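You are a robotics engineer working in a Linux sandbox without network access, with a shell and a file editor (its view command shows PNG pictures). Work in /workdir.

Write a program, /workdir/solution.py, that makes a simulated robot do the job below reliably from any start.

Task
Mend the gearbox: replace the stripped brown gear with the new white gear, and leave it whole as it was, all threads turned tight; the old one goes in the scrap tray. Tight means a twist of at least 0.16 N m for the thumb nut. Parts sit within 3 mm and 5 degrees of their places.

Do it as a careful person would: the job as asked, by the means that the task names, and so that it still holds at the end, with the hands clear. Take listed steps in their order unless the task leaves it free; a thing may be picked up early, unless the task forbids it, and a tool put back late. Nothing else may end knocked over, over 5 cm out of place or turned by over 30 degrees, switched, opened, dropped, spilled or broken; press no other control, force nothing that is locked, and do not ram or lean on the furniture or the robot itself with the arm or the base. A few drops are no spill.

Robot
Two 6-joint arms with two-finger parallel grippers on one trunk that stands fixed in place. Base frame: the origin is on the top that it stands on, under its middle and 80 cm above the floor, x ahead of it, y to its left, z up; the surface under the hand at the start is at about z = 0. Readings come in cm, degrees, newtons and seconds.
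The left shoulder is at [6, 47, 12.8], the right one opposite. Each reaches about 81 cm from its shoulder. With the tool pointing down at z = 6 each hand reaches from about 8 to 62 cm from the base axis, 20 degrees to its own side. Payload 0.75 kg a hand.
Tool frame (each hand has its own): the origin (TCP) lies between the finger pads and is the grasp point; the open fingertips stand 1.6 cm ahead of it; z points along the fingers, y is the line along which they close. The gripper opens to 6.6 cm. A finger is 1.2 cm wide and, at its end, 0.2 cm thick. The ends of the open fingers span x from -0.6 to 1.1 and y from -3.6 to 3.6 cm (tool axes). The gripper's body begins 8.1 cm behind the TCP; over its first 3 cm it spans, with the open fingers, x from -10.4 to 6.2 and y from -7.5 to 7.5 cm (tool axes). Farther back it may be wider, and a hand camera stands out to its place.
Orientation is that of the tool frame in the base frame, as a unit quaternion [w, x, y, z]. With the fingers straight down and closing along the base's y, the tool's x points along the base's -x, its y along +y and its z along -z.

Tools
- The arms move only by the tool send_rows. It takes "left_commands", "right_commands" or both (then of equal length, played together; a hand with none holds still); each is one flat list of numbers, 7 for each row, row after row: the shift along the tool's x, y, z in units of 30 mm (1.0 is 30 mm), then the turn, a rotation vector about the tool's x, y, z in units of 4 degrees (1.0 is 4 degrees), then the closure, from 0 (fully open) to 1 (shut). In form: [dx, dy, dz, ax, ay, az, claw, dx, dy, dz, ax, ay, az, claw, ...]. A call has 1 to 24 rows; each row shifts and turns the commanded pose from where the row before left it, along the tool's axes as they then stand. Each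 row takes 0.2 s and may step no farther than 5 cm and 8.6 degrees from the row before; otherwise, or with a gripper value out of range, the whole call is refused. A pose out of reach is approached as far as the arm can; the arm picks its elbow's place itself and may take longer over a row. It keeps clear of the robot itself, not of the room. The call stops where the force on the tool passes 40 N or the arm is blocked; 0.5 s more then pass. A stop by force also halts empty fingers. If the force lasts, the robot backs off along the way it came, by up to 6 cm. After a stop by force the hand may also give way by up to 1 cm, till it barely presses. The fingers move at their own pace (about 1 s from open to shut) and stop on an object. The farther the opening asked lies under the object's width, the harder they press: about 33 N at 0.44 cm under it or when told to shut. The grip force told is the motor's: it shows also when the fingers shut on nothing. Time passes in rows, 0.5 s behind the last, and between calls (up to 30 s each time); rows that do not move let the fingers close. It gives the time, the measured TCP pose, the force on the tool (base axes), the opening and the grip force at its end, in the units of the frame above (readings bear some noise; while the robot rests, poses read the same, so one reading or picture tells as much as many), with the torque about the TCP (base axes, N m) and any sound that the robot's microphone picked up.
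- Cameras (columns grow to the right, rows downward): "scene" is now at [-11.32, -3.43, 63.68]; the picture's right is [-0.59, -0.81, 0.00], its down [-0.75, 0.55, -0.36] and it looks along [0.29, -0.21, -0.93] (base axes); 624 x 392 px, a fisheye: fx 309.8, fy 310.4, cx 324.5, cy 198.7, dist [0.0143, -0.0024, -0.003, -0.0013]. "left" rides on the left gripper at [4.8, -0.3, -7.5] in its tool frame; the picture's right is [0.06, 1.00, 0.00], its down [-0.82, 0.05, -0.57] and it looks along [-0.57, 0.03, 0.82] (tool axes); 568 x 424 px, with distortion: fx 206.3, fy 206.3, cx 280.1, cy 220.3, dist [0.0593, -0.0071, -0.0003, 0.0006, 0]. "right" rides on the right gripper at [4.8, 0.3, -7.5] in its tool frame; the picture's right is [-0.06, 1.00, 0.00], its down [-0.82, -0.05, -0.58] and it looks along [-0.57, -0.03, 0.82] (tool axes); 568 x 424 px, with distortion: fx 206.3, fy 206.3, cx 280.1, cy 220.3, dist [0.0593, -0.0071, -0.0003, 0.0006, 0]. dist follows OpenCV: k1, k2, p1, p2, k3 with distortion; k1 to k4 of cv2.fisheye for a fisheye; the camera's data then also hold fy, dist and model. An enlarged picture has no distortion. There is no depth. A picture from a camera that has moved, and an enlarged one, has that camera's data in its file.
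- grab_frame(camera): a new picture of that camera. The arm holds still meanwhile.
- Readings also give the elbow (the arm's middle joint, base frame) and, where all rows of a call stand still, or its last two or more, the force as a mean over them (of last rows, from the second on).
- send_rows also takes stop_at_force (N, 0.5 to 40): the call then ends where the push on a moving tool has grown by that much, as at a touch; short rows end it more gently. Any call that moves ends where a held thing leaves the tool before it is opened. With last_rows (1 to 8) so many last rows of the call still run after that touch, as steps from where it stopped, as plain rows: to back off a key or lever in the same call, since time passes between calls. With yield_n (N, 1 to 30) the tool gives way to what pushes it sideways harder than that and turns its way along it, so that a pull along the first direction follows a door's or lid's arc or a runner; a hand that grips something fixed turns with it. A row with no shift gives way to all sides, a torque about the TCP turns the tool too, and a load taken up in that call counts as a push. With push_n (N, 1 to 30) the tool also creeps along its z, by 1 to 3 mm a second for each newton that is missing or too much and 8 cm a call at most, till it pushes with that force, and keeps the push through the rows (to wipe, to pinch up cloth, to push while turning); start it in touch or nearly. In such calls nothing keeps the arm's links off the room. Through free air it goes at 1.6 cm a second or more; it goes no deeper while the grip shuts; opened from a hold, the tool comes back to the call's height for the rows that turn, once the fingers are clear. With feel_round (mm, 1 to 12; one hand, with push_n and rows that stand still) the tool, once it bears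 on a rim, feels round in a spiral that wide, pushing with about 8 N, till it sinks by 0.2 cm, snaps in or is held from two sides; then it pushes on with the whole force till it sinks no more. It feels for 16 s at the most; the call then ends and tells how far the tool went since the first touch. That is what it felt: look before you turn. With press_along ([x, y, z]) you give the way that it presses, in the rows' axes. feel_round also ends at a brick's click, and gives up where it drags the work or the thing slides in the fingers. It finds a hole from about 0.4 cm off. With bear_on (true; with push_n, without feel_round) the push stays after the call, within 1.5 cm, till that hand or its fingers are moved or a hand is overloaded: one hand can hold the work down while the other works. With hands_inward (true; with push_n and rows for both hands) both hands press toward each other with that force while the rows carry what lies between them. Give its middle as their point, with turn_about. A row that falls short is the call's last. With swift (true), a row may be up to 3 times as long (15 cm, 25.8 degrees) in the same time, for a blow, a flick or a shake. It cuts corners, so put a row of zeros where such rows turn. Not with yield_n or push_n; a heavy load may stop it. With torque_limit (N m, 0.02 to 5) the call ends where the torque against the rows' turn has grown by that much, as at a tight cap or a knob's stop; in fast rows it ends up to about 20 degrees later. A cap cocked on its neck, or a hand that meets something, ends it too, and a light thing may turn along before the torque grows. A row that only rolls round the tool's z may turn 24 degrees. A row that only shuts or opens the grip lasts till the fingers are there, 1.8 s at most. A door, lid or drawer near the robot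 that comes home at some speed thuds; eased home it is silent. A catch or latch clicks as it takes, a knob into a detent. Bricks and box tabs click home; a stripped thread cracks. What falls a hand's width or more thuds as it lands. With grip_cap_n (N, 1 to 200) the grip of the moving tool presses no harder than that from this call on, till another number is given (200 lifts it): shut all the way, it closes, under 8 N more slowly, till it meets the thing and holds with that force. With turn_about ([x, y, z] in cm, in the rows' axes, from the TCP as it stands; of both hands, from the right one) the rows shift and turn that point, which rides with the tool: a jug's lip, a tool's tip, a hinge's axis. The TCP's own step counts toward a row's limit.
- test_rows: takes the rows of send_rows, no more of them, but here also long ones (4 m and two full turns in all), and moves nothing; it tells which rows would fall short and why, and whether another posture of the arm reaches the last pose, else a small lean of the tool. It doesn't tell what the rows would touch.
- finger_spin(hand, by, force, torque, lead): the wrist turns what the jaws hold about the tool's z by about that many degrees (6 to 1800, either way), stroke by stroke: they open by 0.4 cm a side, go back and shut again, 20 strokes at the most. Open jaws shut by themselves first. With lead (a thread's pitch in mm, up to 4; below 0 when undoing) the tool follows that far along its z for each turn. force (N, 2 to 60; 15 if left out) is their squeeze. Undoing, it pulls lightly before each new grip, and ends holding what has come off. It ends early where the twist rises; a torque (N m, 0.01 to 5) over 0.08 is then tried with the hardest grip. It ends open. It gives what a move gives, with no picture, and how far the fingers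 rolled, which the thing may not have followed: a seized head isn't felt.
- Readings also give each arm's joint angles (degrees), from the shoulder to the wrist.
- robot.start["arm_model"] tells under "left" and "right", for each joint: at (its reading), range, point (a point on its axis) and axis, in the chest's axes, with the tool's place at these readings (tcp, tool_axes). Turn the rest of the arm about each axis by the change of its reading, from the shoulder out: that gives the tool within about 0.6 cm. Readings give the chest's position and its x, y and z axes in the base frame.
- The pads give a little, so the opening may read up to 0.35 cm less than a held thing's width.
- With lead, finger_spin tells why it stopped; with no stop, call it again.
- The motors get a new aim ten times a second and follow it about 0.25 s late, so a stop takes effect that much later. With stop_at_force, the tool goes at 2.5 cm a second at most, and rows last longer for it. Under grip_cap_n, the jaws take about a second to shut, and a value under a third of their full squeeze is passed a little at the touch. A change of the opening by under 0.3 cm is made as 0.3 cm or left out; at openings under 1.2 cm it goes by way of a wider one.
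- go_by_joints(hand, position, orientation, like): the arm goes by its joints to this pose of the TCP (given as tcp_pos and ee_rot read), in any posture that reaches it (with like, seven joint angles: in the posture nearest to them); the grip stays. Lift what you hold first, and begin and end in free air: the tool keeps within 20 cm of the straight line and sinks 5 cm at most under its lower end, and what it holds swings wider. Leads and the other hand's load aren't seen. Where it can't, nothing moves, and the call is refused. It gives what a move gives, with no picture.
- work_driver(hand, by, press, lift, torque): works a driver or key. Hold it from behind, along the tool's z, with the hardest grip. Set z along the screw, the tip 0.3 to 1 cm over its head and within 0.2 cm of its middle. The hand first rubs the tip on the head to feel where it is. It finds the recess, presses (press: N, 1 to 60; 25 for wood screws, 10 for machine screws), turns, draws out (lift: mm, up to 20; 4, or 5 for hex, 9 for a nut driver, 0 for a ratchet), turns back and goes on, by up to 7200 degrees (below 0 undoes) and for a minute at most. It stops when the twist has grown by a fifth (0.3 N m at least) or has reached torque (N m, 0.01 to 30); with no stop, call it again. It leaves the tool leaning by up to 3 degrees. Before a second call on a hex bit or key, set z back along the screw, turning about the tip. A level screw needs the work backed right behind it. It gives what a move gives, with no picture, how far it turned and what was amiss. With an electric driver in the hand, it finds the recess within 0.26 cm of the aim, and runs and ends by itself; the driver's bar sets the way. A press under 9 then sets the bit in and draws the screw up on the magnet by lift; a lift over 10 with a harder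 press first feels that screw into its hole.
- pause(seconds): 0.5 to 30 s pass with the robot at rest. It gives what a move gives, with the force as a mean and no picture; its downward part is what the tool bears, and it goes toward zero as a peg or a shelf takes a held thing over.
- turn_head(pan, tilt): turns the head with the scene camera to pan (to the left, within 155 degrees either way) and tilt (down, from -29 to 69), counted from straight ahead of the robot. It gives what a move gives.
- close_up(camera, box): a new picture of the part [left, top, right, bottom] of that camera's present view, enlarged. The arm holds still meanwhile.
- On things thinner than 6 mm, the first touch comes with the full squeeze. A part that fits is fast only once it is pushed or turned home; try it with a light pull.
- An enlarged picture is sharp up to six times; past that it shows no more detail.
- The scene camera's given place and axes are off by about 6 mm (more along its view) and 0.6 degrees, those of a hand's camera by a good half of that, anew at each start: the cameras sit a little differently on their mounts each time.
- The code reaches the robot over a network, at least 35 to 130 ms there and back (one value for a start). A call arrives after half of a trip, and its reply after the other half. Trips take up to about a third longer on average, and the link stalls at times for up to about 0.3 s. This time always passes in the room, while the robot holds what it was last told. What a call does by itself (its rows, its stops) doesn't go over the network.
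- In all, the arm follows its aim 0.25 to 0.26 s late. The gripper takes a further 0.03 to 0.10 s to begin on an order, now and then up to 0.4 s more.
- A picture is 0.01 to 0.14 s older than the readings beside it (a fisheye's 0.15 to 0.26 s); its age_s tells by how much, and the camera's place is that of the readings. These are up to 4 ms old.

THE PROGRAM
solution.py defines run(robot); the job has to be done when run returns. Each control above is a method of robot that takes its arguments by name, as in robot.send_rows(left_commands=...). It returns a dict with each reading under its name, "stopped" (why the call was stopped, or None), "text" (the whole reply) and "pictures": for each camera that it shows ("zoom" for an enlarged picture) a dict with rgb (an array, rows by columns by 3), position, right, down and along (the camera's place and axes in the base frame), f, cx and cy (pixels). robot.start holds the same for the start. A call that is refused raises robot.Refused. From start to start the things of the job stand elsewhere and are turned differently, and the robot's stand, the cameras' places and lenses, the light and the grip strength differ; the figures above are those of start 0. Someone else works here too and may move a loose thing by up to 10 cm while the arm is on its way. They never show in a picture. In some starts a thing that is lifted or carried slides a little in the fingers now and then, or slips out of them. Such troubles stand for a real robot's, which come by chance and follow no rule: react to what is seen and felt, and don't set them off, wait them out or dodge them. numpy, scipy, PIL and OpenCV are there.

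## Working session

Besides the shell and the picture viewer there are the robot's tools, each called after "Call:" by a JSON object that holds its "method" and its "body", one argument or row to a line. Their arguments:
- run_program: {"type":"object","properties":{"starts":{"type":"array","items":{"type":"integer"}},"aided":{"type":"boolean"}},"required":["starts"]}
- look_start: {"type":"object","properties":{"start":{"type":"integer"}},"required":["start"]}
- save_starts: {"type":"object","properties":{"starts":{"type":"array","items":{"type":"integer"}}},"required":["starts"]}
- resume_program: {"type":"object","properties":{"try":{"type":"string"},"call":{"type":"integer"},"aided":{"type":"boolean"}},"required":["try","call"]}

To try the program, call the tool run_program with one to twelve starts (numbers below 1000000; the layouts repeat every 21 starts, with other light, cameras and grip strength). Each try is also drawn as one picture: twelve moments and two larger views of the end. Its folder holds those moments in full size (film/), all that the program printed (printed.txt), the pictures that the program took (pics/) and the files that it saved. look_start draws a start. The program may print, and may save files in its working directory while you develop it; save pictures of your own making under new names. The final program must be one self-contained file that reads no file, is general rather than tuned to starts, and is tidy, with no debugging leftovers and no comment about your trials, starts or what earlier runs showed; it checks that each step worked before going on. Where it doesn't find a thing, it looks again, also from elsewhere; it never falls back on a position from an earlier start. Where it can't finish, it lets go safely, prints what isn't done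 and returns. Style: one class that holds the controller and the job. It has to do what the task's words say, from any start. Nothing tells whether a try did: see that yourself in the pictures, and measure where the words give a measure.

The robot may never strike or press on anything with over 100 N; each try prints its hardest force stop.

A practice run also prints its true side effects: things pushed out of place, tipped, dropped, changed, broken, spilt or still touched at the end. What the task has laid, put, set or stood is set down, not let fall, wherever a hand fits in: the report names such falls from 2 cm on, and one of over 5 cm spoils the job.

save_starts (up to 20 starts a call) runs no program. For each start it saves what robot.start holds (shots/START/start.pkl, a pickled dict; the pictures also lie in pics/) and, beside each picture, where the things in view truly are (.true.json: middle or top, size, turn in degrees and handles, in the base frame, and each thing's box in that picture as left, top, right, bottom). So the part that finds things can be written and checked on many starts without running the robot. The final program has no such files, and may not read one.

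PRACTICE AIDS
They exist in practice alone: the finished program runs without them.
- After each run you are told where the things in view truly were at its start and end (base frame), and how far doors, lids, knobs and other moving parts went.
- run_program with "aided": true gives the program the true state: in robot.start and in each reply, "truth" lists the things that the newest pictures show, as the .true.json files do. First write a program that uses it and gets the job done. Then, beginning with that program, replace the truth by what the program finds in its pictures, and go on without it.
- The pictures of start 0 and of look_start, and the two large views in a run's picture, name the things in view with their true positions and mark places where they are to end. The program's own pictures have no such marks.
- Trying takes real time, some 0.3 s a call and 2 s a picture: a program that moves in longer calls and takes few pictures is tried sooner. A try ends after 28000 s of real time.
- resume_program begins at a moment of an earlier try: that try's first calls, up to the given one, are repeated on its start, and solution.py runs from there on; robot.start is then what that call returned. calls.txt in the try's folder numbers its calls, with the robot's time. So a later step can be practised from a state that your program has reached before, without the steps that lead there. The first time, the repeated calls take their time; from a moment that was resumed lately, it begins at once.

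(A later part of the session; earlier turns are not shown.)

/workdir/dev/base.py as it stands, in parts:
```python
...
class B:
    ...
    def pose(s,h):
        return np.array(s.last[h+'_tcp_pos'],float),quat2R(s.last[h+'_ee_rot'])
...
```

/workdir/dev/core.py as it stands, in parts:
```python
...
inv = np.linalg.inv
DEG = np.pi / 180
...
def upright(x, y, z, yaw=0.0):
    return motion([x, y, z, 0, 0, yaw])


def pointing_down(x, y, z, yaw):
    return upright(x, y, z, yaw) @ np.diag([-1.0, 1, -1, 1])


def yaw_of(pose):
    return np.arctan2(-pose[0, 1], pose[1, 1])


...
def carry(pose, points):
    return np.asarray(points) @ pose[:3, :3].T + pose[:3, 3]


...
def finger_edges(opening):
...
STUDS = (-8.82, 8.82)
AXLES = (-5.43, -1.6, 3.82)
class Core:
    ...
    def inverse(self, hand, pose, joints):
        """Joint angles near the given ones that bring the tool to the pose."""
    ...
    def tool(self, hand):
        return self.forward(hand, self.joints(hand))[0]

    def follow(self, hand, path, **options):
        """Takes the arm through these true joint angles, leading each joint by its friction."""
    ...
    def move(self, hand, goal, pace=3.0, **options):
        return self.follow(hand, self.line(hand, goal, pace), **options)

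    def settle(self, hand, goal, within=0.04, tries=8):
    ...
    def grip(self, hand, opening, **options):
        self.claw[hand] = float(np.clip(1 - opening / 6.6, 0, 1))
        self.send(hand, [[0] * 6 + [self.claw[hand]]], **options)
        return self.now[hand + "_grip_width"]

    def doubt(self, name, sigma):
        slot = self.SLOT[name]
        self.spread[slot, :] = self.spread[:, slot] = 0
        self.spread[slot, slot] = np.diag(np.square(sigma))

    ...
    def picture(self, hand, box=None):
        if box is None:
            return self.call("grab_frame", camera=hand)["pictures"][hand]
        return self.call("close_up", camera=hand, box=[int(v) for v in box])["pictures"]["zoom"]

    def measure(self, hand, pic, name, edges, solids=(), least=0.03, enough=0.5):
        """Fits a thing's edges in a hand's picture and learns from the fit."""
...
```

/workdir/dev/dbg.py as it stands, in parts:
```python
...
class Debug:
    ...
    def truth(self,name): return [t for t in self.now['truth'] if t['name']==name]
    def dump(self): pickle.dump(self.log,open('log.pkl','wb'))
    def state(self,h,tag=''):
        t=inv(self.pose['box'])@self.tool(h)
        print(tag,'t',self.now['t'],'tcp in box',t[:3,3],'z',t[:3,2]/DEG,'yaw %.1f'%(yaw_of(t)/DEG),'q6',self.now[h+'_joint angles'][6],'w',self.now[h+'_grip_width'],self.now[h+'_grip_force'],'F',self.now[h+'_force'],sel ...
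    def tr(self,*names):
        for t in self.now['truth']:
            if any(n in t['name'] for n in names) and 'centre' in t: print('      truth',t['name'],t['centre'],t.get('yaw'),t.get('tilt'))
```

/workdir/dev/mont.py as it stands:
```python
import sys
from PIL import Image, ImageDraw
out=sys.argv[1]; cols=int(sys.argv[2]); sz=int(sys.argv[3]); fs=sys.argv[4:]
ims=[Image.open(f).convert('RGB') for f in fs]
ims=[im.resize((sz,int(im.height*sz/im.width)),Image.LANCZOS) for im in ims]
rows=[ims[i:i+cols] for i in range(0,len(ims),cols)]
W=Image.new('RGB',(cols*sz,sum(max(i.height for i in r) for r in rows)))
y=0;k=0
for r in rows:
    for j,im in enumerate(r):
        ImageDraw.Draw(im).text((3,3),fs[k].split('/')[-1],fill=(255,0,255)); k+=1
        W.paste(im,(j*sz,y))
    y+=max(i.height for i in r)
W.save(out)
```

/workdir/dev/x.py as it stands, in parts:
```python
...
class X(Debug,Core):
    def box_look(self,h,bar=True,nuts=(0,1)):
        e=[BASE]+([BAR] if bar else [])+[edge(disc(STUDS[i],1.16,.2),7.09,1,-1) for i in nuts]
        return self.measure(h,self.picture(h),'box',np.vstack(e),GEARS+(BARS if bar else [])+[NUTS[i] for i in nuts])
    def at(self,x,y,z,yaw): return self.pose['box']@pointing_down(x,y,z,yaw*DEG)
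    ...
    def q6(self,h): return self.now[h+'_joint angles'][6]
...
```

Call:
{"method": "run_program", "body": {
  "starts": [0],
  "aided": true
}}

```text
start 0: the program ran to its end; ended at 395 s after 296 calls; force stops 0; side effects: none; picture: runs/009_start0/film.png
truly, at the start (base frame, cm): gearbox base middle [19.4, -9.4, 3.4], turned -101.0 degrees; brass pinion middle [20.5, -4.1, 3.5], turned -101.0 degrees; white gear middle [15.1, 19.3, 1.2], turned 13.0 degrees; black output wheel middle [18.7, -13.1, 3.5], turned -101.0 degrees; bearing bar middle [19.4, -9.4, 5.3], turned -101.0 degrees; thumb nut middle [21.2, -0.8, 6.4], turned -101.0 degrees; thumb nut middle [17.7, -18.0, 6.4], turned -101.0 degrees; stripped brown gear middle [19.7, -7.8, 3.5], turned -94.0 degrees; scrap tray top [0.0, -21.0, 0.4], turned -90.0 degrees; spray bottle trigger middle [38.7, -49.1, 22.5], turned to -0.0 degrees (shut 0.0, open 20.0); spray bottle middle [40.0, -52.5, 13.5], turned -70.0 degrees; usb stick middle [34.5, 9.5, 0.4], turned -87.0 degrees; usb stick middle [40.0, 10.0, 0.4], turned -96.0 degrees; bench scale tare button middle [33.9, -15.5, 1.9], slid to -0.0 (shut 0.0, open 0.2); bench scale middle [42.5, -10.0, 0.9], turned -90.0 degrees; steel parts dish middle [39.0, -29.0, 2.1], turned -90.0 degrees
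truly, at the end (base frame, cm): gearbox base middle [19.5, -9.5, 3.4], turned -101.0 degrees; brass pinion middle [20.5, -4.2, 3.5], turned -101.0 degrees; white gear middle [15.1, 19.3, 1.2], turned 13.0 degrees; black output wheel middle [18.8, -13.2, 3.5], turned -101.0 degrees; bearing bar middle [19.5, -9.5, 5.3], turned -101.0 degrees; thumb nut middle [21.1, -0.9, 7.0], turned -117.0 degrees; thumb nut middle [35.6, -22.3, 1.2], turned 13.0 degrees; stripped brown gear middle [19.8, -7.9, 3.5], turned -93.0 degrees; scrap tray top [0.0, -21.0, 0.4], turned -90.0 degrees; bench scale tare button middle [33.9, -15.5, 1.9], slid to -0.0 (shut 0.0, open 0.2); dowel pin middle [36.4, 33.9, 2.9], turned -90.0 degrees; scrap tray middle [0.0, -21.0, 1.3], turned -90.0 degrees; dowel pin middle [36.4, 39.1, 2.9], turned -90.0 degrees; bench scale middle [42.5, -10.0, 0.9], turned -90.0 degrees; usb stick middle [34.5, 9.5, 0.4], turned -87.0 degrees; dowel pin middle [41.6, 33.9, 2.9], turned -90.0 degrees
truly, parts that move: spray bottle trigger turns from 0 (shut) to 20 (open) degrees: -0 at the start, -0 to -0 on the way, -0 at the end; bench scale tare button slides from 0 (shut) to 2 (open) mm: -0 at the start, -0 to -0 on the way, -0 at the end
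63.6 w 2.22 33.5 F [-2.0, -2.5, 3.0] [-0.11, 0.0, -0.06]
      truth thumb nut [21.2, -0.8, 7.0] -84.0 0
      truth thumb nut [35.6, -22.3, 1.2] 13.0 86
pulled 10 t 340.2 tcp in box [-8.89  0.08  8.75] z [  0.54   0.19 -57.29] yaw -25.9 q6 -164.1 w 2.22 33.0 F [0.8, 0.3, -2.5] [-0.02, 0.0, -0.05]
      truth gearbox base [19.5, -9.5, 3.4] -101.0 0
      truth thumb nut [21.2, -0.8, 7.3] -83.0 0
      truth thumb nut [35.6, -22.3, 1.2] 13.0 86
back t 345.6 tcp in box [-8.92  0.07  8.15] z [  0.37   0.25 -57.29] yaw 5.6 q6 164.2 w 3.63 0.0 F [-0.5, 0.7, 0.2] [-0.06, -0.01, 0.05]
open t 348.8 tcp in box [-8.69 -0.05  8.37] z [  0.29  -0.25 -57.29] yaw 5.5 q6 164.3 w 3.63 0.1 F [-1.0, -2.4, -1.1] [0.05, -0.03, 0.04]
shut t 349.8 tcp in box [-8.65  0.05  8.37] z [  0.19  -0.18 -57.3 ] yaw 5.4 q6 164.3 w 2.22 32.7 F [-0.6, -1.6, 0.8] [0.04, -0.01, 0.02]
turned t 353.1 tcp in box [-8.74  0.01  8.63] z [  0.24  -0.35 -57.29] yaw -26.5 q6 -164.0 w 2.22 32.7 F [0.3, 0.8, 0.4] [-0.02, 0.06, -0.05]
      truth thumb nut [21.2, -0.8, 7.2] -116.0 0
      truth thumb nut [35.6, -22.3, 1.2] 13.0 86
pulled 11 t 354.1 tcp in box [-8.57  0.03  8.87] z [  0.49  -0.28 -57.29] yaw -25.8 q6 -164.5 w 2.22 33.2 F [0.2, 1.6, -2.2] [0.07, 0.02, -0.07]
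      truth gearbox base [19.5, -9.5, 3.4] -101.0 0
      truth thumb nut [21.2, -1.0, 7.5] -115.0 0
      truth thumb nut [35.6, -22.3, 1.2] 13.0 86
up t 357.6 tcp in box [-8.64  0.08 10.66] z [  0.43  -0.03 -57.29] yaw -25.4 q6 -164.8 w 3.63 0.0 F [-0.5, -0.5, -2.9] [0.04, -0.07, 0.04]
      truth gearbox base [19.5, -9.5, 3.4] -101.0 0
      truth thumb nut [21.1, -0.9, 7.0] -117.0 0
      truth thumb nut [35.6, -22.3, 1.2] 13.0 86
put [  9.95 -16.03   2.66] [-0.4, -1.0, 1.0]
put [  9.95 -16.01   2.27] [-0.5, -0.1, 1.2]
put [  9.99 -16.02   2.23] [1.4, 0.2, 1.2]
put [ 10.   -15.98   1.93] [0.3, 0.6, 2.8]
put [ 10.01 -16.02   1.67] [0.6, -0.6, 7.3]
put [ 10.01 -15.99   1.67] [0.4, -6.8, 11.1]
      truth bearing bar [19.5, -9.5, 5.3] -101.0 0
      truth thumb nut [21.1, -0.9, 7.0] -117.0 0
      truth thumb nut [35.6, -22.3, 1.2] 13.0 86
      truth bearing bar [19.5, -9.5, 5.3] -101.0 0
      truth thumb nut [21.1, -0.9, 7.0] -117.0 0
      truth thumb nut [35.6, -22.3, 1.2] 13.0 86
[288] measure box 328 share 0.96 surprise 1.1 [ 0.    0.23  0.05 -0.1   0.42 -0.28]
[292] measure box 328 share 0.91 surprise 1.1 [ 0.1  -0.21 -0.02  0.06 -0.32  0.25]
[296] measure box 281 share 1.00 surprise 0.7 [-0.01  0.07  0.05 -0.04  0.1  -0.05]
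```

```bash
cd /workdir; grep -v "settle" runs/009_start0/printed.txt | cut -c1-190 | awk '/^put/{c++} c<7' | grep -v "21.2, -0.8, 6.4" | grep -v '^back\|^shut' | head -90
```

```text
[5] measure fingers 66 share 1.00 surprise 2.2 [ 0.    0.06 -0.63  0.07 -0.04 -0.1 ]
[6] measure fingers 66 share 1.00 surprise 1.3 [-0.01  0.01  0.01  0.05  0.   -0.05]
[-0.07 -0.35  0.51  0.    0.    0.  ]
[9] measure box 379 share 0.99 surprise 1.3 [ 1.31  0.87 -0.24  0.33 -2.2   1.77]
[12] measure box 389 share 0.93 surprise 0.7 [-0.1  -0.    0.01 -0.04  0.18 -0.02]
[18] measure box 276 share 0.93 surprise 0.5 [-0.02 -0.    0.01  0.03  0.03  0.09]
 t 27.1 tcp in box [8.8  0.04 7.61] z [ -0.01   0.6  -57.29] yaw -180.0 q6 -13.4 w 3.59 0.0 F [0.3, 1.7, -1.0] [0.06, 0.01, -0.03]
open t 32.5 tcp in box [8.77 0.06 7.5 ] z [ -0.03   0.1  -57.3 ] yaw 3.1 q6 163.0 w 3.59 0.1 F [-0.6, -0.2, 0.3] [0.02, 0.03, 0.03]
turned t 37.1 tcp in box [8.8  0.   7.58] z [  0.03   0.02 -57.3 ] yaw -29.5 q6 -164.5 w 2.26 33.1 F [-1.7, -2.5, 6.1] [-0.02, 0.04, -0.05]
      truth thumb nut [17.7, -18.0, 6.4] -134.0 0
open t 44.6 tcp in box [8.83 0.07 7.56] z [  0.2    0.19 -57.3 ] yaw 2.1 q6 164.0 w 3.59 0.1 F [-0.9, -2.2, 1.3] [0.02, 0.02, 0.07]
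turned t 49.0 tcp in box [ 8.82 -0.02  7.63] z [  0.22   0.15 -57.3 ] yaw -29.9 q6 -163.9 w 2.26 32.7 F [-0.3, -1.7, 1.4] [0.24, 0.18, -0.08]
      truth thumb nut [17.7, -18.0, 6.5] -167.0 0
open t 56.5 tcp in box [ 8.83 -0.06  7.59] z [  0.19   0.2  -57.3 ] yaw 3.1 q6 163.4 w 3.59 0.0 F [-0.5, 1.0, -0.2] [-0.05, -0.01, -0.03]
turned t 61.0 tcp in box [8.79 0.01 7.68] z [  0.05   0.18 -57.3 ] yaw -29.4 q6 -164.3 w 2.22 33.2 F [-0.7, 0.8, 2.6] [0.06, 0.02, -0.01]
      truth thumb nut [17.7, -18.0, 6.6] 160.0 0
open t 68.6 tcp in box [ 8.84 -0.03  7.74] z [  0.13   0.11 -57.3 ] yaw 2.8 q6 163.3 w 3.63 0.1 F [1.1, 2.1, -0.9] [-0.05, -0.06, 0.1]
turned t 73.0 tcp in box [ 8.83 -0.01  7.83] z [ -0.08   0.34 -57.29] yaw -30.4 q6 -163.3 w 2.22 33.0 F [1.6, 0.0, -0.1] [0.16, 0.18, -0.11]
      truth thumb nut [17.7, -18.0, 6.7] 124.0 0
open t 78.9 tcp in box [ 8.81 -0.02  7.88] z [  0.15  -0.05 -57.3 ] yaw 2.6 q6 163.2 w 3.63 0.1 F [-1.1, -4.2, -1.3] [0.03, -0.03, -0.04]
turned t 83.5 tcp in box [ 8.82 -0.    7.95] z [  0.19  -0.56 -57.29] yaw -29.6 q6 -164.9 w 2.22 33.0 F [-3.4, -5.9, 2.4] [-0.09, 0.02, -0.1]
      truth thumb nut [17.7, -18.0, 6.8] 93.0 0
open t 89.4 tcp in box [8.83 0.   8.04] z [  0.22   0.01 -57.3 ] yaw 1.4 q6 164.7 w 3.63 0.1 F [-1.3, -2.9, -1.0] [0.05, -0.02, -0.01]
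turned t 94.0 tcp in box [8.78 0.01 8.11] z [  0.17  -0.16 -57.3 ] yaw -29.6 q6 -164.5 w 2.22 33.1 F [-1.7, -6.3, 5.2] [-0.04, 0.01, -0.04]
      truth thumb nut [17.7, -18.0, 6.9] 62.0 0
open t 101.0 tcp in box [ 8.79 -0.07  8.05] z [ -0.03   0.06 -57.3 ] yaw 1.9 q6 164.4 w 3.63 0.1 F [-1.4, -1.0, -1.2] [-0.04, 0.01, -0.07]
turned t 105.3 tcp in box [8.79 0.03 8.13] z [  0.08  -0.23 -57.3 ] yaw -30.0 q6 -164.4 w 2.22 33.1 F [-1.8, -3.4, 0.2] [0.08, 0.02, -0.05]
      truth thumb nut [17.7, -18.0, 7.0] 31.0 1
pulled 6 t 106.3 tcp in box [8.79 0.06 8.56] z [  0.28   0.07 -57.3 ] yaw -29.1 q6 -165.0 w 2.22 32.8 F [-0.3, -0.4, -3.1] [0.1, 0.03, -0.04]
      truth gearbox base [19.4, -9.4, 3.4] -101.0 0
      truth thumb nut [17.8, -18.0, 7.4] 32.0 1
open t 113.4 tcp in box [8.8  0.01 8.08] z [ -0.03   0.07 -57.3 ] yaw 2.1 q6 163.8 w 3.63 0.1 F [0.9, 3.8, 0.2] [-0.03, 0.03, -0.1]
turned t 117.7 tcp in box [8.81 0.01 8.09] z [ -0.13   0.04 -57.3 ] yaw -29.6 q6 -164.2 w 2.22 32.9 F [-0.7, 0.8, -0.3] [0.05, -0.01, -0.02]
      truth thumb nut [17.7, -18.0, 7.0] 3.0 0
pulled 7 t 118.7 tcp in box [ 8.88 -0.02  8.58] z [  0.35  -0.02 -57.29] yaw -28.8 q6 -165.1 w 2.22 33.2 F [-0.2, -0.3, -3.4] [0.04, -0.04, -0.06]
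      truth gearbox base [19.4, -9.4, 3.4] -101.0 0
      truth thumb nut [17.7, -18.1, 7.5] 4.0 0
open t 126.5 tcp in box [8.79 0.07 8.22] z [ -0.08  -0.17 -57.3 ] yaw 2.1 q6 163.5 w 3.63 0.0 F [-0.2, 0.0, -0.3] [0.01, -0.05, -0.04]
  >> 95 send_rows STOP stopped in row 6 (right hand): the held thing left the tool; the commanded pose is now the measured one stopped in row 6 (right hand): the held thing left the tool; th
turned t 129.8 tcp in box [ 8.72 -1.68  8.25] z [  0.43  -1.87 -57.26] yaw 120.0 q6 46.8 w 0.0 23.8 F [-0.7, 1.1, 0.9] [-0.07, 0.01, 0.01]
      truth thumb nut [21.1, -0.8, 6.4] -101.0 0
      truth thumb nut [17.9, -18.1, 6.9] -33.0 0
pulled 8 t 130.8 tcp in box [ 8.75 -1.61  8.52] z [  1.    -1.78 -57.26] yaw 119.7 q6 47.4 w 0.0 24.6 F [-0.2, 1.1, -2.1] [0.0, 0.02, -0.02]
      truth gearbox base [19.5, -9.5, 3.4] -101.0 0
      truth thumb nut [21.1, -0.8, 6.4] -101.0 0
      truth thumb nut [17.9, -18.1, 6.9] -33.0 0
open t 137.9 tcp in box [8.77 0.05 8.19] z [  0.03   0.19 -57.3 ] yaw 3.9 q6 162.2 w 3.59 0.0 F [-0.9, -0.3, -2.1] [0.03, 0.05, -0.07]
  >> 105 send_rows STOP stopped in row 5 (right hand): the held thing left the tool; the commanded pose is now the measured one stopped in row 5 (right hand): the held thing left the tool; t
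turned t 140.6 tcp in box [8.55 0.11 8.27] z [ -0.66  -0.1  -57.29] yaw 113.5 q6 52.1 w 0.0 26.2 F [-0.8, 1.0, -1.4] [-0.05, 0.08, -0.04]
      truth thumb nut [21.1, -0.9, 6.4] -100.0 0
      truth thumb nut [35.6, -22.3, 1.2] 13.0 86
pulled 9 t 141.6 tcp in box [ 8.66 -0.14  8.42] z [ -0.04  -0.15 -57.3 ] yaw 114.0 q6 52.0 w 0.0 25.5 F [-0.9, 2.7, -3.0] [0.13, -0.08, 0.05]
      truth gearbox base [19.6, -9.5, 3.4] -100.0 0
      truth thumb nut [21.1, -0.9, 6.4] -100.0 0
      truth thumb nut [35.6, -22.3, 1.2] 13.0 86
open t 148.5 tcp in box [8.82 0.08 8.49] z [  0.06  -0.   -57.3 ] yaw 1.7 q6 164.2 w 3.59 0.1 F [-0.1, -1.9, 2.0] [-0.02, 0.04, -0.02]
turned t 153.1 tcp in box [9.1  0.17 8.33] z [  0.99   0.43 -57.29] yaw -29.9 q6 -163.7 w 0.55 33.2 F [1.8, -4.9, 0.4] [0.05, 0.0, -0.11]
      truth thumb nut [21.1, -0.9, 6.4] -100.0 0
      truth thumb nut [35.6, -22.3, 1.2] 13.0 86
pulled 10 t 154.1 tcp in box [9.11 0.09 8.31] z [  1.13   0.26 -57.28] yaw -29.6 q6 -164.2 w 0.51 33.1 F [0.6, -1.2, -14.6] [0.07, -0.03, -0.03]
      truth gearbox base [19.5, -9.5, 3.4] -101.0 0
      truth thumb nut [21.1, -0.9, 6.4] -101.0 0
      truth thumb nut [35.6, -22.3, 1.2] 13.0 86
open t 162.7 tcp in box [8.84 0.02 8.54] z [  0.19   0.18 -57.3 ] yaw 2.6 q6 163.6 w 3.63 0.0 F [0.8, -0.7, 1.4] [0.07, 0.02, 0.04]
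turned t 167.5 tcp in box [ 8.87 -0.09  8.56] z [  0.15   0.23 -57.3 ] yaw -29.4 q6 -164.2 w 0.0 25.3 F [-1.1, -0.6, 6.2] [0.1, -0.06, -0.04]
      truth thumb nut [21.1, -0.9, 6.4] -101.0 0
      truth thumb nut [35.6, -22.3, 1.2] 13.0 86
pulled 11 t 168.5 tcp in box [ 8.95 -0.13  8.69] z [  0.6    0.01 -57.29] yaw -29.0 q6 -164.7 w 0.0 24.8 F [-0.2, -1.0, -1.4] [0.04, -0.03, 0.0]
      truth gearbox base [19.5, -9.5, 3.4] -101.0 0
      truth thumb nut [21.1, -0.9, 6.4] -101.0 0
      truth thumb nut [35.6, -22.3, 1.2] 13.0 86
up t 172.4 tcp in box [ 8.9  -0.04 10.48] z [  0.67  -0.09 -57.29] yaw -28.9 q6 -165.0 w 3.59 0.1 F [-0.2, -0.5, -3.1] [0.05, 0.03, -0.01]
      truth gearbox base [19.5, -9.5, 3.4] -101.0 0
      truth thumb nut [21.1, -0.9, 6.4] -101.0 0
      truth thumb nut [35.6, -22.3, 1.2] 13.0 86
put [  9.96 -22.01   2.68] [0.2, 0.1, 1.8]
put [ 10.01 -21.95   2.35] [0.6, 0.3, 1.8]
put [  9.97 -21.89   2.11] [0.3, 0.4, 2.1]
put [  9.97 -22.03   1.91] [-0.8, -0.2, 1.1]
put [  9.98 -22.13   1.69] [-1.2, -3.7, 2.3]
put [  9.99 -22.1    1.69] [-0.7, -4.7, 19.7]
      truth bearing bar [19.5, -9.5, 5.3] -101.0 0
      truth thumb nut [21.1, -0.9, 6.4] -101.0 0
      truth thumb nut [35.6, -22.3, 1.2] 13.0 86
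      truth bearing bar [19.5, -9.5, 5.3] -101.0 0
      truth thumb nut [21.1, -0.9, 6.4] -101.0 0
      truth thumb nut [35.6, -22.3, 1.2] 13.0 86
[150] measure box 360 share 0.88 surprise 1.7 [ 0.26  0.03  0.17  0.07 -1.02  0.64]
[156] measure box 276 share 0.88 surprise 0.4 [-0.03  0.01 -0.    0.02  0.04 -0.  ]
 t 208.2 tcp in box [-8.95 -0.04  7.43] z [ -0.55  -0.16 -57.29] yaw -0.0 q6 169.8 w 3.59 0.1 F [0.3, 2.1, -0.6] [-0.01, -0.03, -0.05]
```

```bash
cd /workdir; ls runs/009_start0/pics | grep png | tr '\n' ' '; cd runs/009_start0; f=$(ls pics/*zoom.png); python3 ../../dev/mont.py /tmp/m.png 4 400 $(echo "$f" | sed -n '2,8p') $(echo "$f" | tail -5)
```

```text
000_left.png 000_right.png 000_scene.png 006_right.png 007_zoom.png 011_right.png 014_right.png 021_right.png 096_zoom.png 107_zoom.png 119_zoom.png 130_zoom.png 143_zoom.png 155_zoom.png 160_zoom.png 172_right.png 176_right.png 179_right.png 185_right.png 262_zoom.png 273_zoom.png 284_zoom.png 295_zoom.png 307_zoom.png 311_zoom.png 323_right.png 326_right.png 329_right.png 330_zoom.png 333_right.png 334_zoom.png 338_right.png 
```

View /tmp/m.png

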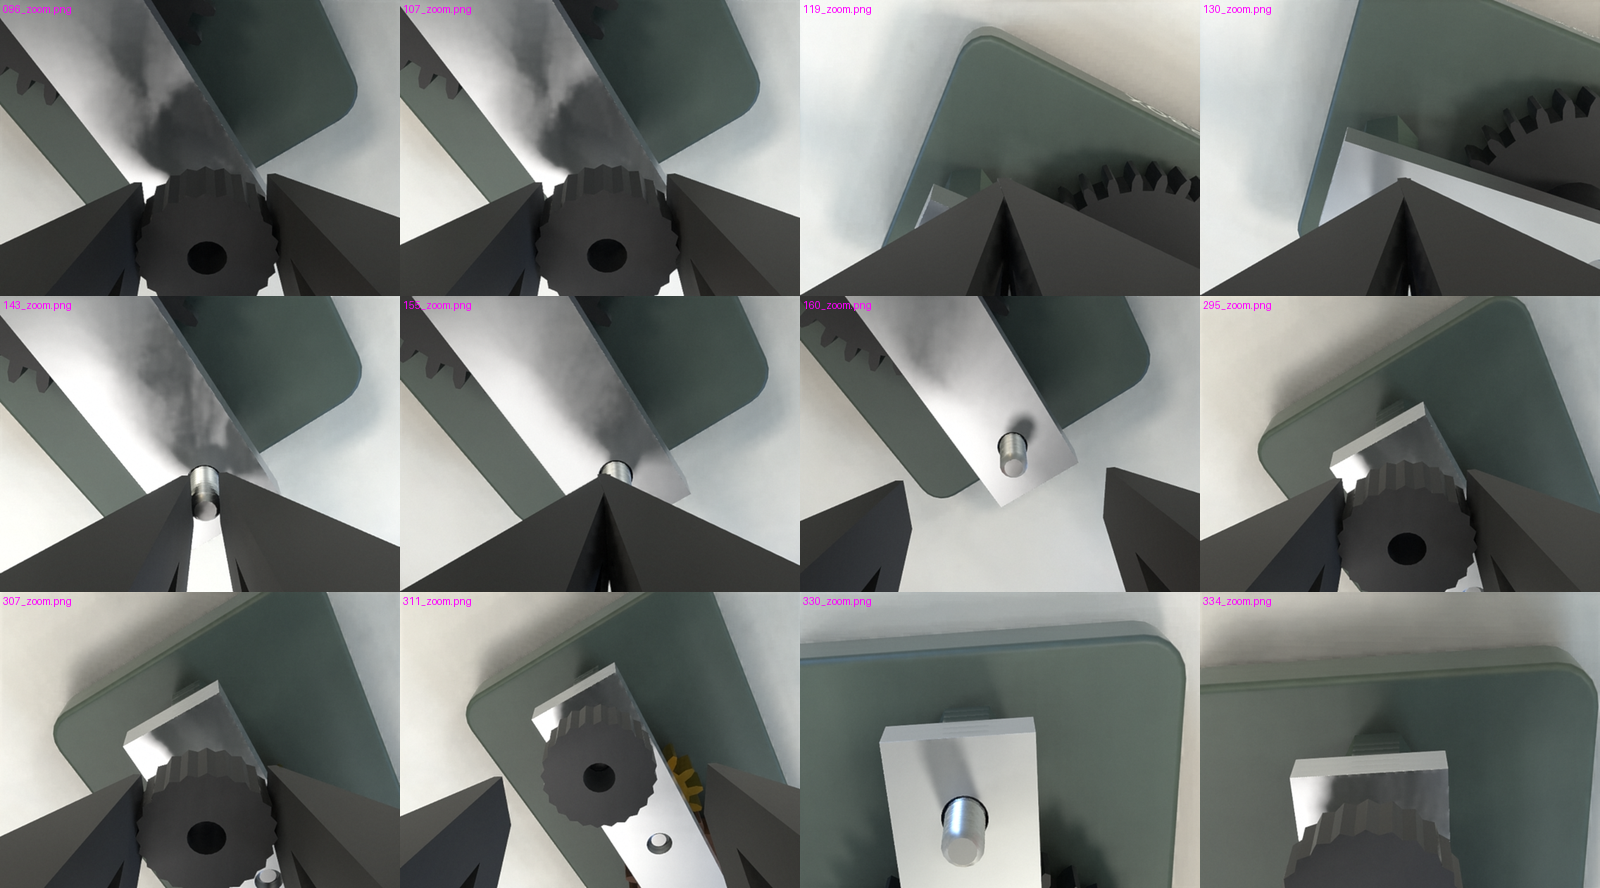

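```bash
cd /workdir; cat > dev/y.py <<'EOF'

PAD=0.35
def gripping(pose,z,yaw):
    return pose@pointing_down(0,0,z,yaw)@upright(-PAD,0,0)
class Y(X):
    def load(self,f):
        d=pickle.load(open(f,'rb')); self.robot.start.update(d.pop('start')); self.__dict__.update(d)
    def __init__(self,robot,state=None):
        if state:
            self.robot=robot; self.now=dict(robot.start); self.load(state)
        else: super().__init__(robot)
    def keep(self,tag=''):
        d={k:v for k,v in self.__dict__.items() if k not in('robot','now')}
        d['start']={k:self.robot.start[k] for k in('arm_model','chest position')}
        pickle.dump(d,open('state_%d.pkl'%self.ncall,'wb')); print('KEPT',tag,self.ncall)
    def wind(self,h,axis,z0,z1,by,pace=21,**o):
        joints=self.joints(h); yaw=yaw_of(inv(axis)@self.tool(h)); n=int(abs(by)/pace)+1; path=[]
        for t in np.arange(1,n+1)/n:
            joints=self.inverse(h,gripping(axis,z0+(z1-z0)*t,yaw-by*DEG*t),joints); path.append(joints)
        return self.follow(h,path,**({'swift':True} if pace>7.5 else {}),**o)
    def nutstate(self,h,axis,tag):
        t=inv(axis)@self.tool(h); c=carry(t,[PAD,0,1]); 
        print(tag,'t',self.now['t'],'pad',c,'lean',t[:2,2]/DEG,'q6',self.q6(h),'w',self.now[h+'_grip_width'],self.now[h+'_grip_force'],'F',self.now[h+'_force'],self.now[h+'_wrist_torque'][2])
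    def unscrew(self,h,i):
        s=self; x=STUDS[i]; yaw=180 if i else 0
        s.grip(h,6.6)
        s.move(h,s.at(x,0,11,yaw)); s.box_look(h,nuts=s.on); s.grip(h,3.6)
        s.settle(h,s.at(x,0,9.2,yaw),within=.15); s.box_look(h,nuts=s.on)
        axis=s.pose['box']@upright(x,0,0); z=7.55
        s.wind(h,axis,9.2,9.2,165-s.q6(h))
        for k in range(9):
            if k: s.wind(h,axis,z,z,165-s.q6(h)); s.nutstate(h,axis,'back  ')
            s.settle(h,gripping(axis,z,yaw_of(inv(axis)@s.tool(h))),within=.1,tries=4); s.nutstate(h,axis,'open  ')
            s.grip(h,0); s.nutstate(h,axis,'shut  ')
            z1=min(z+.092,8.15); s.wind(h,axis,z,z1,-165-s.q6(h)); z=z1; s.nutstate(h,axis,'turned')
            s.tr('thumb')
            if k>=5:
                r=s.move(h,upright(0,0,1.5)@s.tool(h),.3,stop_at_force=8); s.nutstate(h,axis,'pulled'); s.tr('thumb','base')
                if not r['stopped']: break
            s.grip(h,3.6)
        s.on=tuple(j for j in s.on if j!=i)
        s.move(h,upright(0,0,1)@s.tool(h),.5); s.picture(h,[220,140,340,260]); s.tr('thumb','base')
    def put(self,h,x,y,z,yaw,opening=4):
        s=self
        s.move(h,pointing_down(x,y,s.tool(h)[2,3],yaw)); s.settle(h,pointing_down(x,y,z+1,yaw),within=.2)
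        s.move(h,pointing_down(x,y,z,yaw),.4); print('put',s.tool(h)[:3,3],s.now[h+'_force'])
        s.grip(h,opening); s.move(h,pointing_down(x,y,z+3,yaw),1); s.picture(h); s.move(h,pointing_down(x,y,11,yaw)); s.picture(h); s.tr('thumb','bar','gear')
EOF
cat > dev/e8.py <<'EOF'

def run(robot):
    s=Y(robot); h='right'; s.on=(0,1)
    try:
        g=s.truth('gearbox base')[0]
        s.pose['box']=upright(*g['centre'][:2],0,g['yaw']*DEG); s.doubt('box',[.5,.5,.01,1e-4,1e-4,DEG])
        s.move('left',pointing_down(25,35,25,0))
        p=s.tool(h)[:3,3]; s.move(h,pointing_down(p[0]-2,p[1],32,0)); s.move(h,pointing_down(22,-30,28,0)); s.move(h,pointing_down(22,-38,7,0))
        s.measure(h,s.picture(h),'fingers',finger_edges(s.now[h+'_grip_width']))
        s.measure(h,s.picture(h,[170,130,400,260]),'fingers',finger_edges(s.now[h+'_grip_width']))
        s.move(h,pointing_down(22,-36,16,0))
        s.move(h,s.at(2,0,16,180)); s.box_look(h)
        s.verbose=False
        s.unscrew(h,1); s.put(h,10,-22,1.9,0); s.keep()
        s.unscrew(h,0); s.put(h,10,-16,1.9,0); s.keep()
        s.grip(h,6.6)
        for x,yaw in((STUDS[0],0),(STUDS[1],180)):
            s.move(h,s.at(x,0,10,yaw)); s.box_look(h,nuts=()); s.picture(h,[230,110,330,190])
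        s.move(h,s.at(0,0,10,180)); s.box_look(h,nuts=()); s.grip(h,3.6)
        g=gripping(s.pose['box'],6.5,np.pi)
        s.settle(h,upright(0,0,1.5)@g,within=.1); s.box_look(h,nuts=()); g=gripping(s.pose['box'],6.5,np.pi)
        s.settle(h,g); s.state(h); s.grip(h,0); s.state(h); s.picture(h); s.keep('bar gripped')
        for dz in (.5,1,1.5,2,2.5,4):
            s.move(h,upright(0,0,dz)@g,.3); s.state(h); s.tr('bar')
            if dz>=2: s.picture(h)
        s.put(h,22,-30,1.7,0); s.keep('bar down')
        s.grip(h,6.6)
        for x,yaw in ((AXLES[1],180),(AXLES[1],90),(AXLES[1],0)):
            s.move(h,s.at(x,0,9,yaw)); s.box_look(h,bar=False,nuts=()); s.picture(h,[210,80,350,200])
        s.keep('looked')
    finally: s.dump()
EOF
cat dev/core.py dev/dbg.py dev/x.py dev/y.py dev/e8.py > solution.py
```

```text
(no output)
```

Call:
{"method": "run_program", "body": {
  "starts": [0],
  "aided": true
}}

```text
start 0: the program ran to its end; ended at 282 s after 190 calls; force stops 0; side effects: none; picture: runs/010_start0/film.png
truly, at the start (base frame, cm): gearbox base middle [19.4, -9.4, 3.4], turned -101.0 degrees; brass pinion middle [20.5, -4.1, 3.5], turned -101.0 degrees; white gear middle [15.1, 19.3, 1.2], turned 13.0 degrees; black output wheel middle [18.7, -13.1, 3.5], turned -101.0 degrees; bearing bar middle [19.4, -9.4, 5.3], turned -101.0 degrees; thumb nut middle [21.2, -0.8, 6.4], turned -101.0 degrees; thumb nut middle [17.7, -18.0, 6.4], turned -101.0 degrees; stripped brown gear middle [19.7, -7.8, 3.5], turned -94.0 degrees; scrap tray top [0.0, -21.0, 0.4], turned -90.0 degrees; spray bottle trigger middle [38.7, -49.1, 22.5], turned to -0.0 degrees (shut 0.0, open 20.0); spray bottle middle [40.0, -52.5, 13.5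], turned -70.0 degrees; usb stick middle [34.5, 9.5, 0.4], turned -87.0 degrees; usb stick middle [40.0, 10.0, 0.4], turned -96.0 degrees; bench scale tare button middle [33.9, -15.5, 1.9], slid to -0.0 (shut 0.0, open 0.2); bench scale middle [42.5, -10.0, 0.9], turned -90.0 degrees; steel parts dish middle [39.0, -29.0, 2.1], turned -90.0 degrees
truly, at the end (base frame, cm): gearbox base middle [19.4, -9.4, 3.4], turned -101.0 degrees; brass pinion middle [20.5, -4.1, 3.5], turned -101.0 degrees; white gear middle [15.1, 19.3, 1.2], turned 13.0 degrees; black output wheel middle [18.7, -13.1, 3.5], turned -101.0 degrees; bearing bar middle [21.3, -30.2, 0.4], turned 179.0 degrees; thumb nut middle [9.3, -16.3, 0.7], turned 163.0 degrees; thumb nut middle [9.2, -21.7, 0.7], turned 165.0 degrees; stripped brown gear middle [19.7, -7.8, 3.5], turned -94.0 degrees; scrap tray top [0.0, -21.0, 0.4], turned -90.0 degrees; bench scale tare button middle [33.9, -15.5, 1.9], slid to -0.0 (shut 0.0, open 0.2); usb stick middle [34.5, 9.5, 0.4], turned -87.0 degrees; bench scale middle [42.5, -10.0, 0.9], turned -90.0 degrees; dowel pin middle [36.4, 33.9, 2.9], turned -90.0 degrees; scrap tray middle [0.0, -21.0, 1.3], turned -90.0 degrees; dowel pin middle [36.4, 39.1, 2.9], turned -90.0 degrees; dowel pin middle [41.6, 33.9, 2.9], turned -90.0 degrees
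truly, parts that move: spray bottle trigger turns from 0 (shut) to 20 (open) degrees: -0 at the start, -0 to -0 on the way, -0 at the end; bench scale tare button slides from 0 (shut) to 2 (open) mm: -0 at the start, -0 to -0 on the way, -0 at the end
 0
      truth thumb nut [9.2, -21.7, 0.7] 165.0 0
      truth stripped brown gear [19.7, -7.8, 3.5] -94.0 0
KEPT  141
[144] measure box 328 share 0.91 surprise 0.3 [ 0.02  0.   -0.02  0.03  0.03  0.04]
[148] measure box 328 share 0.95 surprise 0.6 [-0.05  0.04  0.08 -0.08  0.2  -0.19]
[151] measure box 279 share 1.00 surprise 1.1 [ 0.09  0.   -0.01  0.03 -0.04  0.15]
[157] measure box 216 share 0.99 surprise 0.4 [-0.02 -0.   -0.   -0.    0.08  0.  ]
 t 249.1 tcp in box [-0.33  0.03  6.42] z [  0.29   0.03 -57.3 ] yaw 180.0 q6 -11.2 w 3.59 0.0 F [1.2, 1.1, -0.4] [-0.06, 0.01, -0.01]
 t 250.3 tcp in box [-0.31 -0.    6.43] z [  0.22  -0.06 -57.3 ] yaw 180.0 q6 -11.2 w 2.11 33.1 F [0.2, 0.5, -0.2] [0.08, -0.07, -0.01]
KEPT bar gripped 161
 t 251.4 tcp in box [-0.26  0.01  6.73] z [  0.45   0.04 -57.29] yaw 180.0 q6 -11.2 w 2.11 32.9 F [1.2, 0.6, -4.3] [0.06, 0.01, 0.0]
      truth bearing bar [19.4, -9.5, 5.6] -101.0 0
 t 252.6 tcp in box [-0.38 -0.04  7.52] z [  0.06  -0.09 -57.3 ] yaw 179.9 q6 -11.2 w 2.11 32.5 F [0.7, 0.1, -3.0] [-0.05, 0.01, 0.01]
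      truth bearing bar [19.4, -9.3, 6.4] -102.0 0
 t 253.6 tcp in box [-0.26 -0.01  7.82] z [  0.29   0.01 -57.3 ] yaw -180.0 q6 -11.2 w 2.11 33.2 F [0.0, 0.7, -4.2] [0.05, -0.01, -0.01]
      truth bearing bar [19.4, -9.4, 6.7] -101.0 0
 t 254.8 tcp in box [-0.31 -0.    8.65] z [ -0.22   0.11 -57.3 ] yaw 180.0 q6 -11.2 w 2.11 33.4 F [-0.3, 0.2, -3.6] [0.04, -0.01, 0.0]
      truth bearing bar [19.4, -9.4, 7.5] -101.0 1
 t 255.9 tcp in box [-0.36 -0.11  8.94] z [ -0.02  -0.19 -57.3 ] yaw 179.9 q6 -11.2 w 2.11 33.1 F [-0.3, -1.3, -3.3] [0.05, -0.08, 0.01]
      truth bearing bar [19.3, -9.3, 7.8] -102.0 0
 t 257.8 tcp in box [-0.39  0.04 10.45] z [ -0.06   0.12 -57.3 ] yaw -179.9 q6 -11.2 w 2.11 32.6 F [-0.3, 0.0, -4.2] [0.07, 0.0, -0.05]
      truth bearing bar [19.5, -9.3, 9.3] -101.0 0
put [ 22.2  -29.83   1.87] [0.3, 0.5, 1.1]
      truth gearbox base [19.4, -9.4, 3.4] -101.0 0
      truth white gear [15.1, 19.3, 1.2] 13.0 0
      truth bearing bar [21.3, -30.2, 0.4] 179.0 0
      truth thumb nut [9.3, -16.3, 0.7] 163.0 0
      truth thumb nut [9.2, -21.7, 0.7] 165.0 0
      truth stripped brown gear [19.7, -7.8, 3.5] -94.0 0
KEPT bar down 180
[183] measure box 130 share 1.00 surprise 0.2 [ 0.02 -0.01 -0.03 -0.07 -0.01 -0.11]
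[186] measure box 134 share 0.86 surprise 1.0 [ 0.   -0.04 -0.02 -0.07 -0.06  0.07]
[189] measure box 150 share 1.00 surprise 0.7 [-0.02 -0.01 -0.   -0.02  0.08  0.04]
KEPT looked 190
```

```bash
cd /workdir; grep -v "settle" runs/010_start0/printed.txt | cut -c1-170 | grep -v "21.2, -0.8, 6.4\|9.2, -21.7" | head -62; cd runs/010_start0;  ls pics | grep png | tr '\n' ' '; f=$(ls pics/*.png); python3 ../../dev/mont.py /tmp/m.png 3 568 $(echo "$f" | tail -12)
```

```text
[5] measure fingers 66 share 1.00 surprise 2.2 [ 0.    0.06 -0.63  0.08 -0.04 -0.11]
[6] measure fingers 66 share 1.00 surprise 1.3 [-0.01  0.01  0.01  0.05  0.   -0.04]
[9] measure box 368 share 0.99 surprise 1.3 [ 1.26  0.89 -0.26  0.35 -2.07  1.75]
[12] measure box 387 share 0.93 surprise 0.8 [-0.08 -0.03 -0.   -0.02  0.1   0.1 ]
[19] measure box 275 share 0.93 surprise 0.5 [ 0.01 -0.02 -0.01 -0.05 -0.02 -0.06]
open   t 25.8 pad [ 0.04 -0.07  6.46] lean [-0.17 -0.05] q6 164.3 w 3.59 0.0 F [0.3, 0.9, 1.7] -0.07
shut   t 27.0 pad [0.05 0.02 6.44] lean [-0.19  0.11] q6 163.9 w 2.26 33.2 F [-1.0, 1.2, 4.9] -0.05
turned t 30.9 pad [ 0.07 -0.    6.53] lean [ 0.34 -0.13] q6 -164.2 w 2.26 33.5 F [2.7, 4.6, -0.9] -0.08
      truth thumb nut [17.7, -18.0, 6.4] -133.0 0
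back   t 35.7 pad [-0.03  0.06  6.67] lean [0.27 0.32] q6 164.5 w 3.59 0.1 F [1.9, 3.2, -0.7] 0.02
open   t 35.7 pad [-0.03  0.06  6.67] lean [0.27 0.32] q6 164.5 w 3.59 0.1 F [1.9, 3.2, -0.7] 0.02
shut   t 36.8 pad [-0.05  0.02  6.65] lean [0.3  0.15] q6 165.0 w 2.26 32.4 F [2.0, 4.1, -0.7] 0.03
turned t 40.6 pad [-0.03  0.03  6.73] lean [ 0.02 -0.09] q6 -164.2 w 2.26 33.2 F [3.7, 6.1, -3.7] -0.06
      truth thumb nut [17.7, -18.0, 6.5] -164.0 0
back   t 45.4 pad [0.02 0.01 6.61] lean [0.32 0.01] q6 164.4 w 3.59 0.0 F [2.1, 4.1, 0.0] 0.04
open   t 46.2 pad [0.06 0.01 6.75] lean [0.23 0.07] q6 164.7 w 3.59 0.1 F [1.7, 3.4, -1.4] 0.01
shut   t 47.2 pad [0.09 0.03 6.76] lean [-0.12  0.19] q6 164.6 w 2.26 33.2 F [2.5, 4.8, 0.6] 0.02
turned t 51.0 pad [ 0.08 -0.02  6.84] lean [ 0.43 -0.08] q6 -163.8 w 2.26 33.0 F [1.8, 1.0, 1.2] -0.09
      truth thumb nut [17.7, -18.0, 6.6] 164.0 0
back   t 55.8 pad [-0.07 -0.09  6.84] lean [0.23 0.07] q6 164.3 w 3.59 0.1 F [1.9, 2.7, -0.1] 0.0
open   t 57.3 pad [ 0.   -0.04  6.83] lean [0.27 0.31] q6 164.6 w 3.59 0.1 F [0.5, 1.6, -0.4] -0.07
shut   t 58.5 pad [0.04 0.01 6.83] lean [0.34 0.41] q6 164.6 w 2.26 33.4 F [0.5, 3.2, -0.2] -0.05
turned t 62.3 pad [0.02 0.01 6.91] lean [-0.05  0.  ] q6 -164.6 w 2.26 33.0 F [2.3, 4.4, 0.3] -0.04
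      truth thumb nut [17.7, -18.0, 6.7] 132.0 0
back   t 67.2 pad [-0.13 -0.08  6.99] lean [ 0.16 -0.01] q6 163.9 w 3.55 0.0 F [0.9, 2.5, -0.1] 0.06
open   t 68.9 pad [ 0.08 -0.02  6.92] lean [0.06 0.06] q6 164.0 w 3.55 0.1 F [-0.2, 0.1, -0.8] -0.01
shut   t 70.1 pad [0.09 0.01 6.92] lean [-0.08 -0.11] q6 163.3 w 2.26 33.0 F [-0.1, 1.9, 0.6] -0.04
turned t 74.0 pad [ 0.06 -0.03  6.97] lean [ 0.11 -0.04] q6 -163.3 w 2.26 33.0 F [-0.3, 1.1, 3.9] -0.05
      truth thumb nut [17.7, -18.0, 6.8] 98.0 0
back   t 78.7 pad [-0.01  0.01  6.86] lean [-0.1   0.04] q6 163.7 w 3.67 0.2 F [2.4, 3.9, 0.3] 0.02
open   t 80.3 pad [ 0.05 -0.02  7.  ] lean [0.06 0.05] q6 164.1 w 3.67 0.1 F [-0.4, -0.4, -2.7] -0.02
shut   t 81.3 pad [-0.06  0.    7.13] lean [-0.1   0.03] q6 164.1 w 2.22 33.3 F [-0.6, 0.2, -0.4] -0.01
turned t 85.1 pad [-0.06  0.02  7.19] lean [-0.31 -0.05] q6 -164.1 w 2.22 33.2 F [1.9, 1.9, 2.4] -0.05
      truth thumb nut [17.7, -18.0, 6.9] 65.0 0
  >> 52 send_rows STOP stopped in row 3 (right hand): the force on the tool changed by as much as was asked; the commanded pose now lies on the row's line, as far along a
pulled t 86.4 pad [-0.06  0.01  7.19] lean [-0.24 -0.13] q6 -164.8 w 2.22 32.8 F [-0.7, 0.1, 2.8] 0.03
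      truth gearbox base [19.4, -9.4, 3.4] -101.0 0
      truth thumb nut [17.7, -18.0, 6.9] 66.0 0
back   t 91.2 pad [-0.36  0.09  6.86] lean [-0.21  0.26] q6 164.5 w 3.63 0.0 F [1.2, 4.4, -0.8] 0.0
open   t 94.4 pad [-0.08  0.06  7.18] lean [-0.37  0.24] q6 164.6 w 3.63 0.1 F [0.3, 0.6, 2.0] 0.03
shut   t 95.3 pad [-0.07 -0.    7.05] lean [-0.51  0.06] q6 164.6 w 2.22 33.4 F [-0.3, 2.1, 6.2] -0.03
turned t 99.2 pad [-0.03  0.02  7.31] lean [-0.05  0.  ] q6 -164.5 w 2.22 33.2 F [1.5, 5.4, -0.8] -0.08
      truth thumb nut [17.6, -18.1, 7.1] 35.0 1
pulled t 101.1 pad [ 0.17 -0.02  8.65] lean [ 0.52 -0.01] q6 -164.9 w 2.22 33.0 F [-0.4, -0.5, -2.7] 0.02
      truth gearbox base [19.4, -9.4, 3.4] -101.0 0
      truth thumb nut [17.6, -18.3, 8.5] 35.0 0
      truth gearbox base [19.4, -9.4, 3.4] -101.0 0
      truth thumb nut [17.6, -18.2, 9.4] 35.0 0
put [ 10.02 -21.85   1.99] [0.2, 1.5, 2.4]
      truth gearbox base [19.4, -9.4, 3.4] -101.0 0
      truth white gear [15.1, 19.3, 1.2] 13.0 0
      truth bearing bar [19.4, -9.4, 5.3] -101.0 0
      truth stripped brown gear [19.7, -7.8, 3.5] -94.0 0
KEPT  72
[75] measure box 359 share 0.88 surprise 2.1 [ 0.14 -0.02  0.22  0.12 -1.04 -0.02]
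[81] measure box 277 share 0.89 surprise 0.4 [-0.    0.02  0.01 -0.02  0.03  0.02]
open   t 131.5 pad [-0.02 -0.04  6.45] lean [-0.05 -0.17] q6 165.1 w 3.59 0.0 F [0.6, 0.2, -1.5] 0.01
shut   t 132.5 pad [-0.01  0.02  6.47] lean [0.09 0.01] q6 165.4 w 2.26 32.9 F [0.0, -1.8, -1.9] 0.06
turned t 136.3 pad [0.   0.05 6.56] lean [-0.06  0.03] q6 -164.1 w 2.26 33.0 F [2.6, 5.2, -0.2] -0.08
back   t 141.1 pad [-0.17  0.13  6.66] lean [-0.33  0.05] q6 164.6 w 3.59 0.0 F [2.6, 6.3, -0.2] 0.04
open   t 142.7 pad [-0.03  0.01  6.67] lean [-0.49  0.01] q6 164.9 w 3.59 0.0 F [0.6, 0.2, -0.7] -0.04
shut   t 143.7 pad [0.01 0.01 6.67] lean [-0.24 -0.03] q6 164.9 w 2.26 32.3 F [-0.2, -3.2, -1.1] -0.09
000_left.png 000_right.png 000_scene.png 006_right.png 007_zoom.png 011_right.png 014_right.png 022_right.png 079_zoom.png 088_right.png 090_right.png 094_right.png 100_right.png 159_zoom.png 168_right.png 170_right.png 174_right.png 175_zoom.png 178_right.png 179_zoom.png 182_right.png 188_right.png 192_right.png 198_right.png 200_right.png 202_right.png 211_right.png 213_right.png 216_right.png 217_zoom.png 219_right.png 220_zoom.png 222_right.png 223_zoom.png 
```

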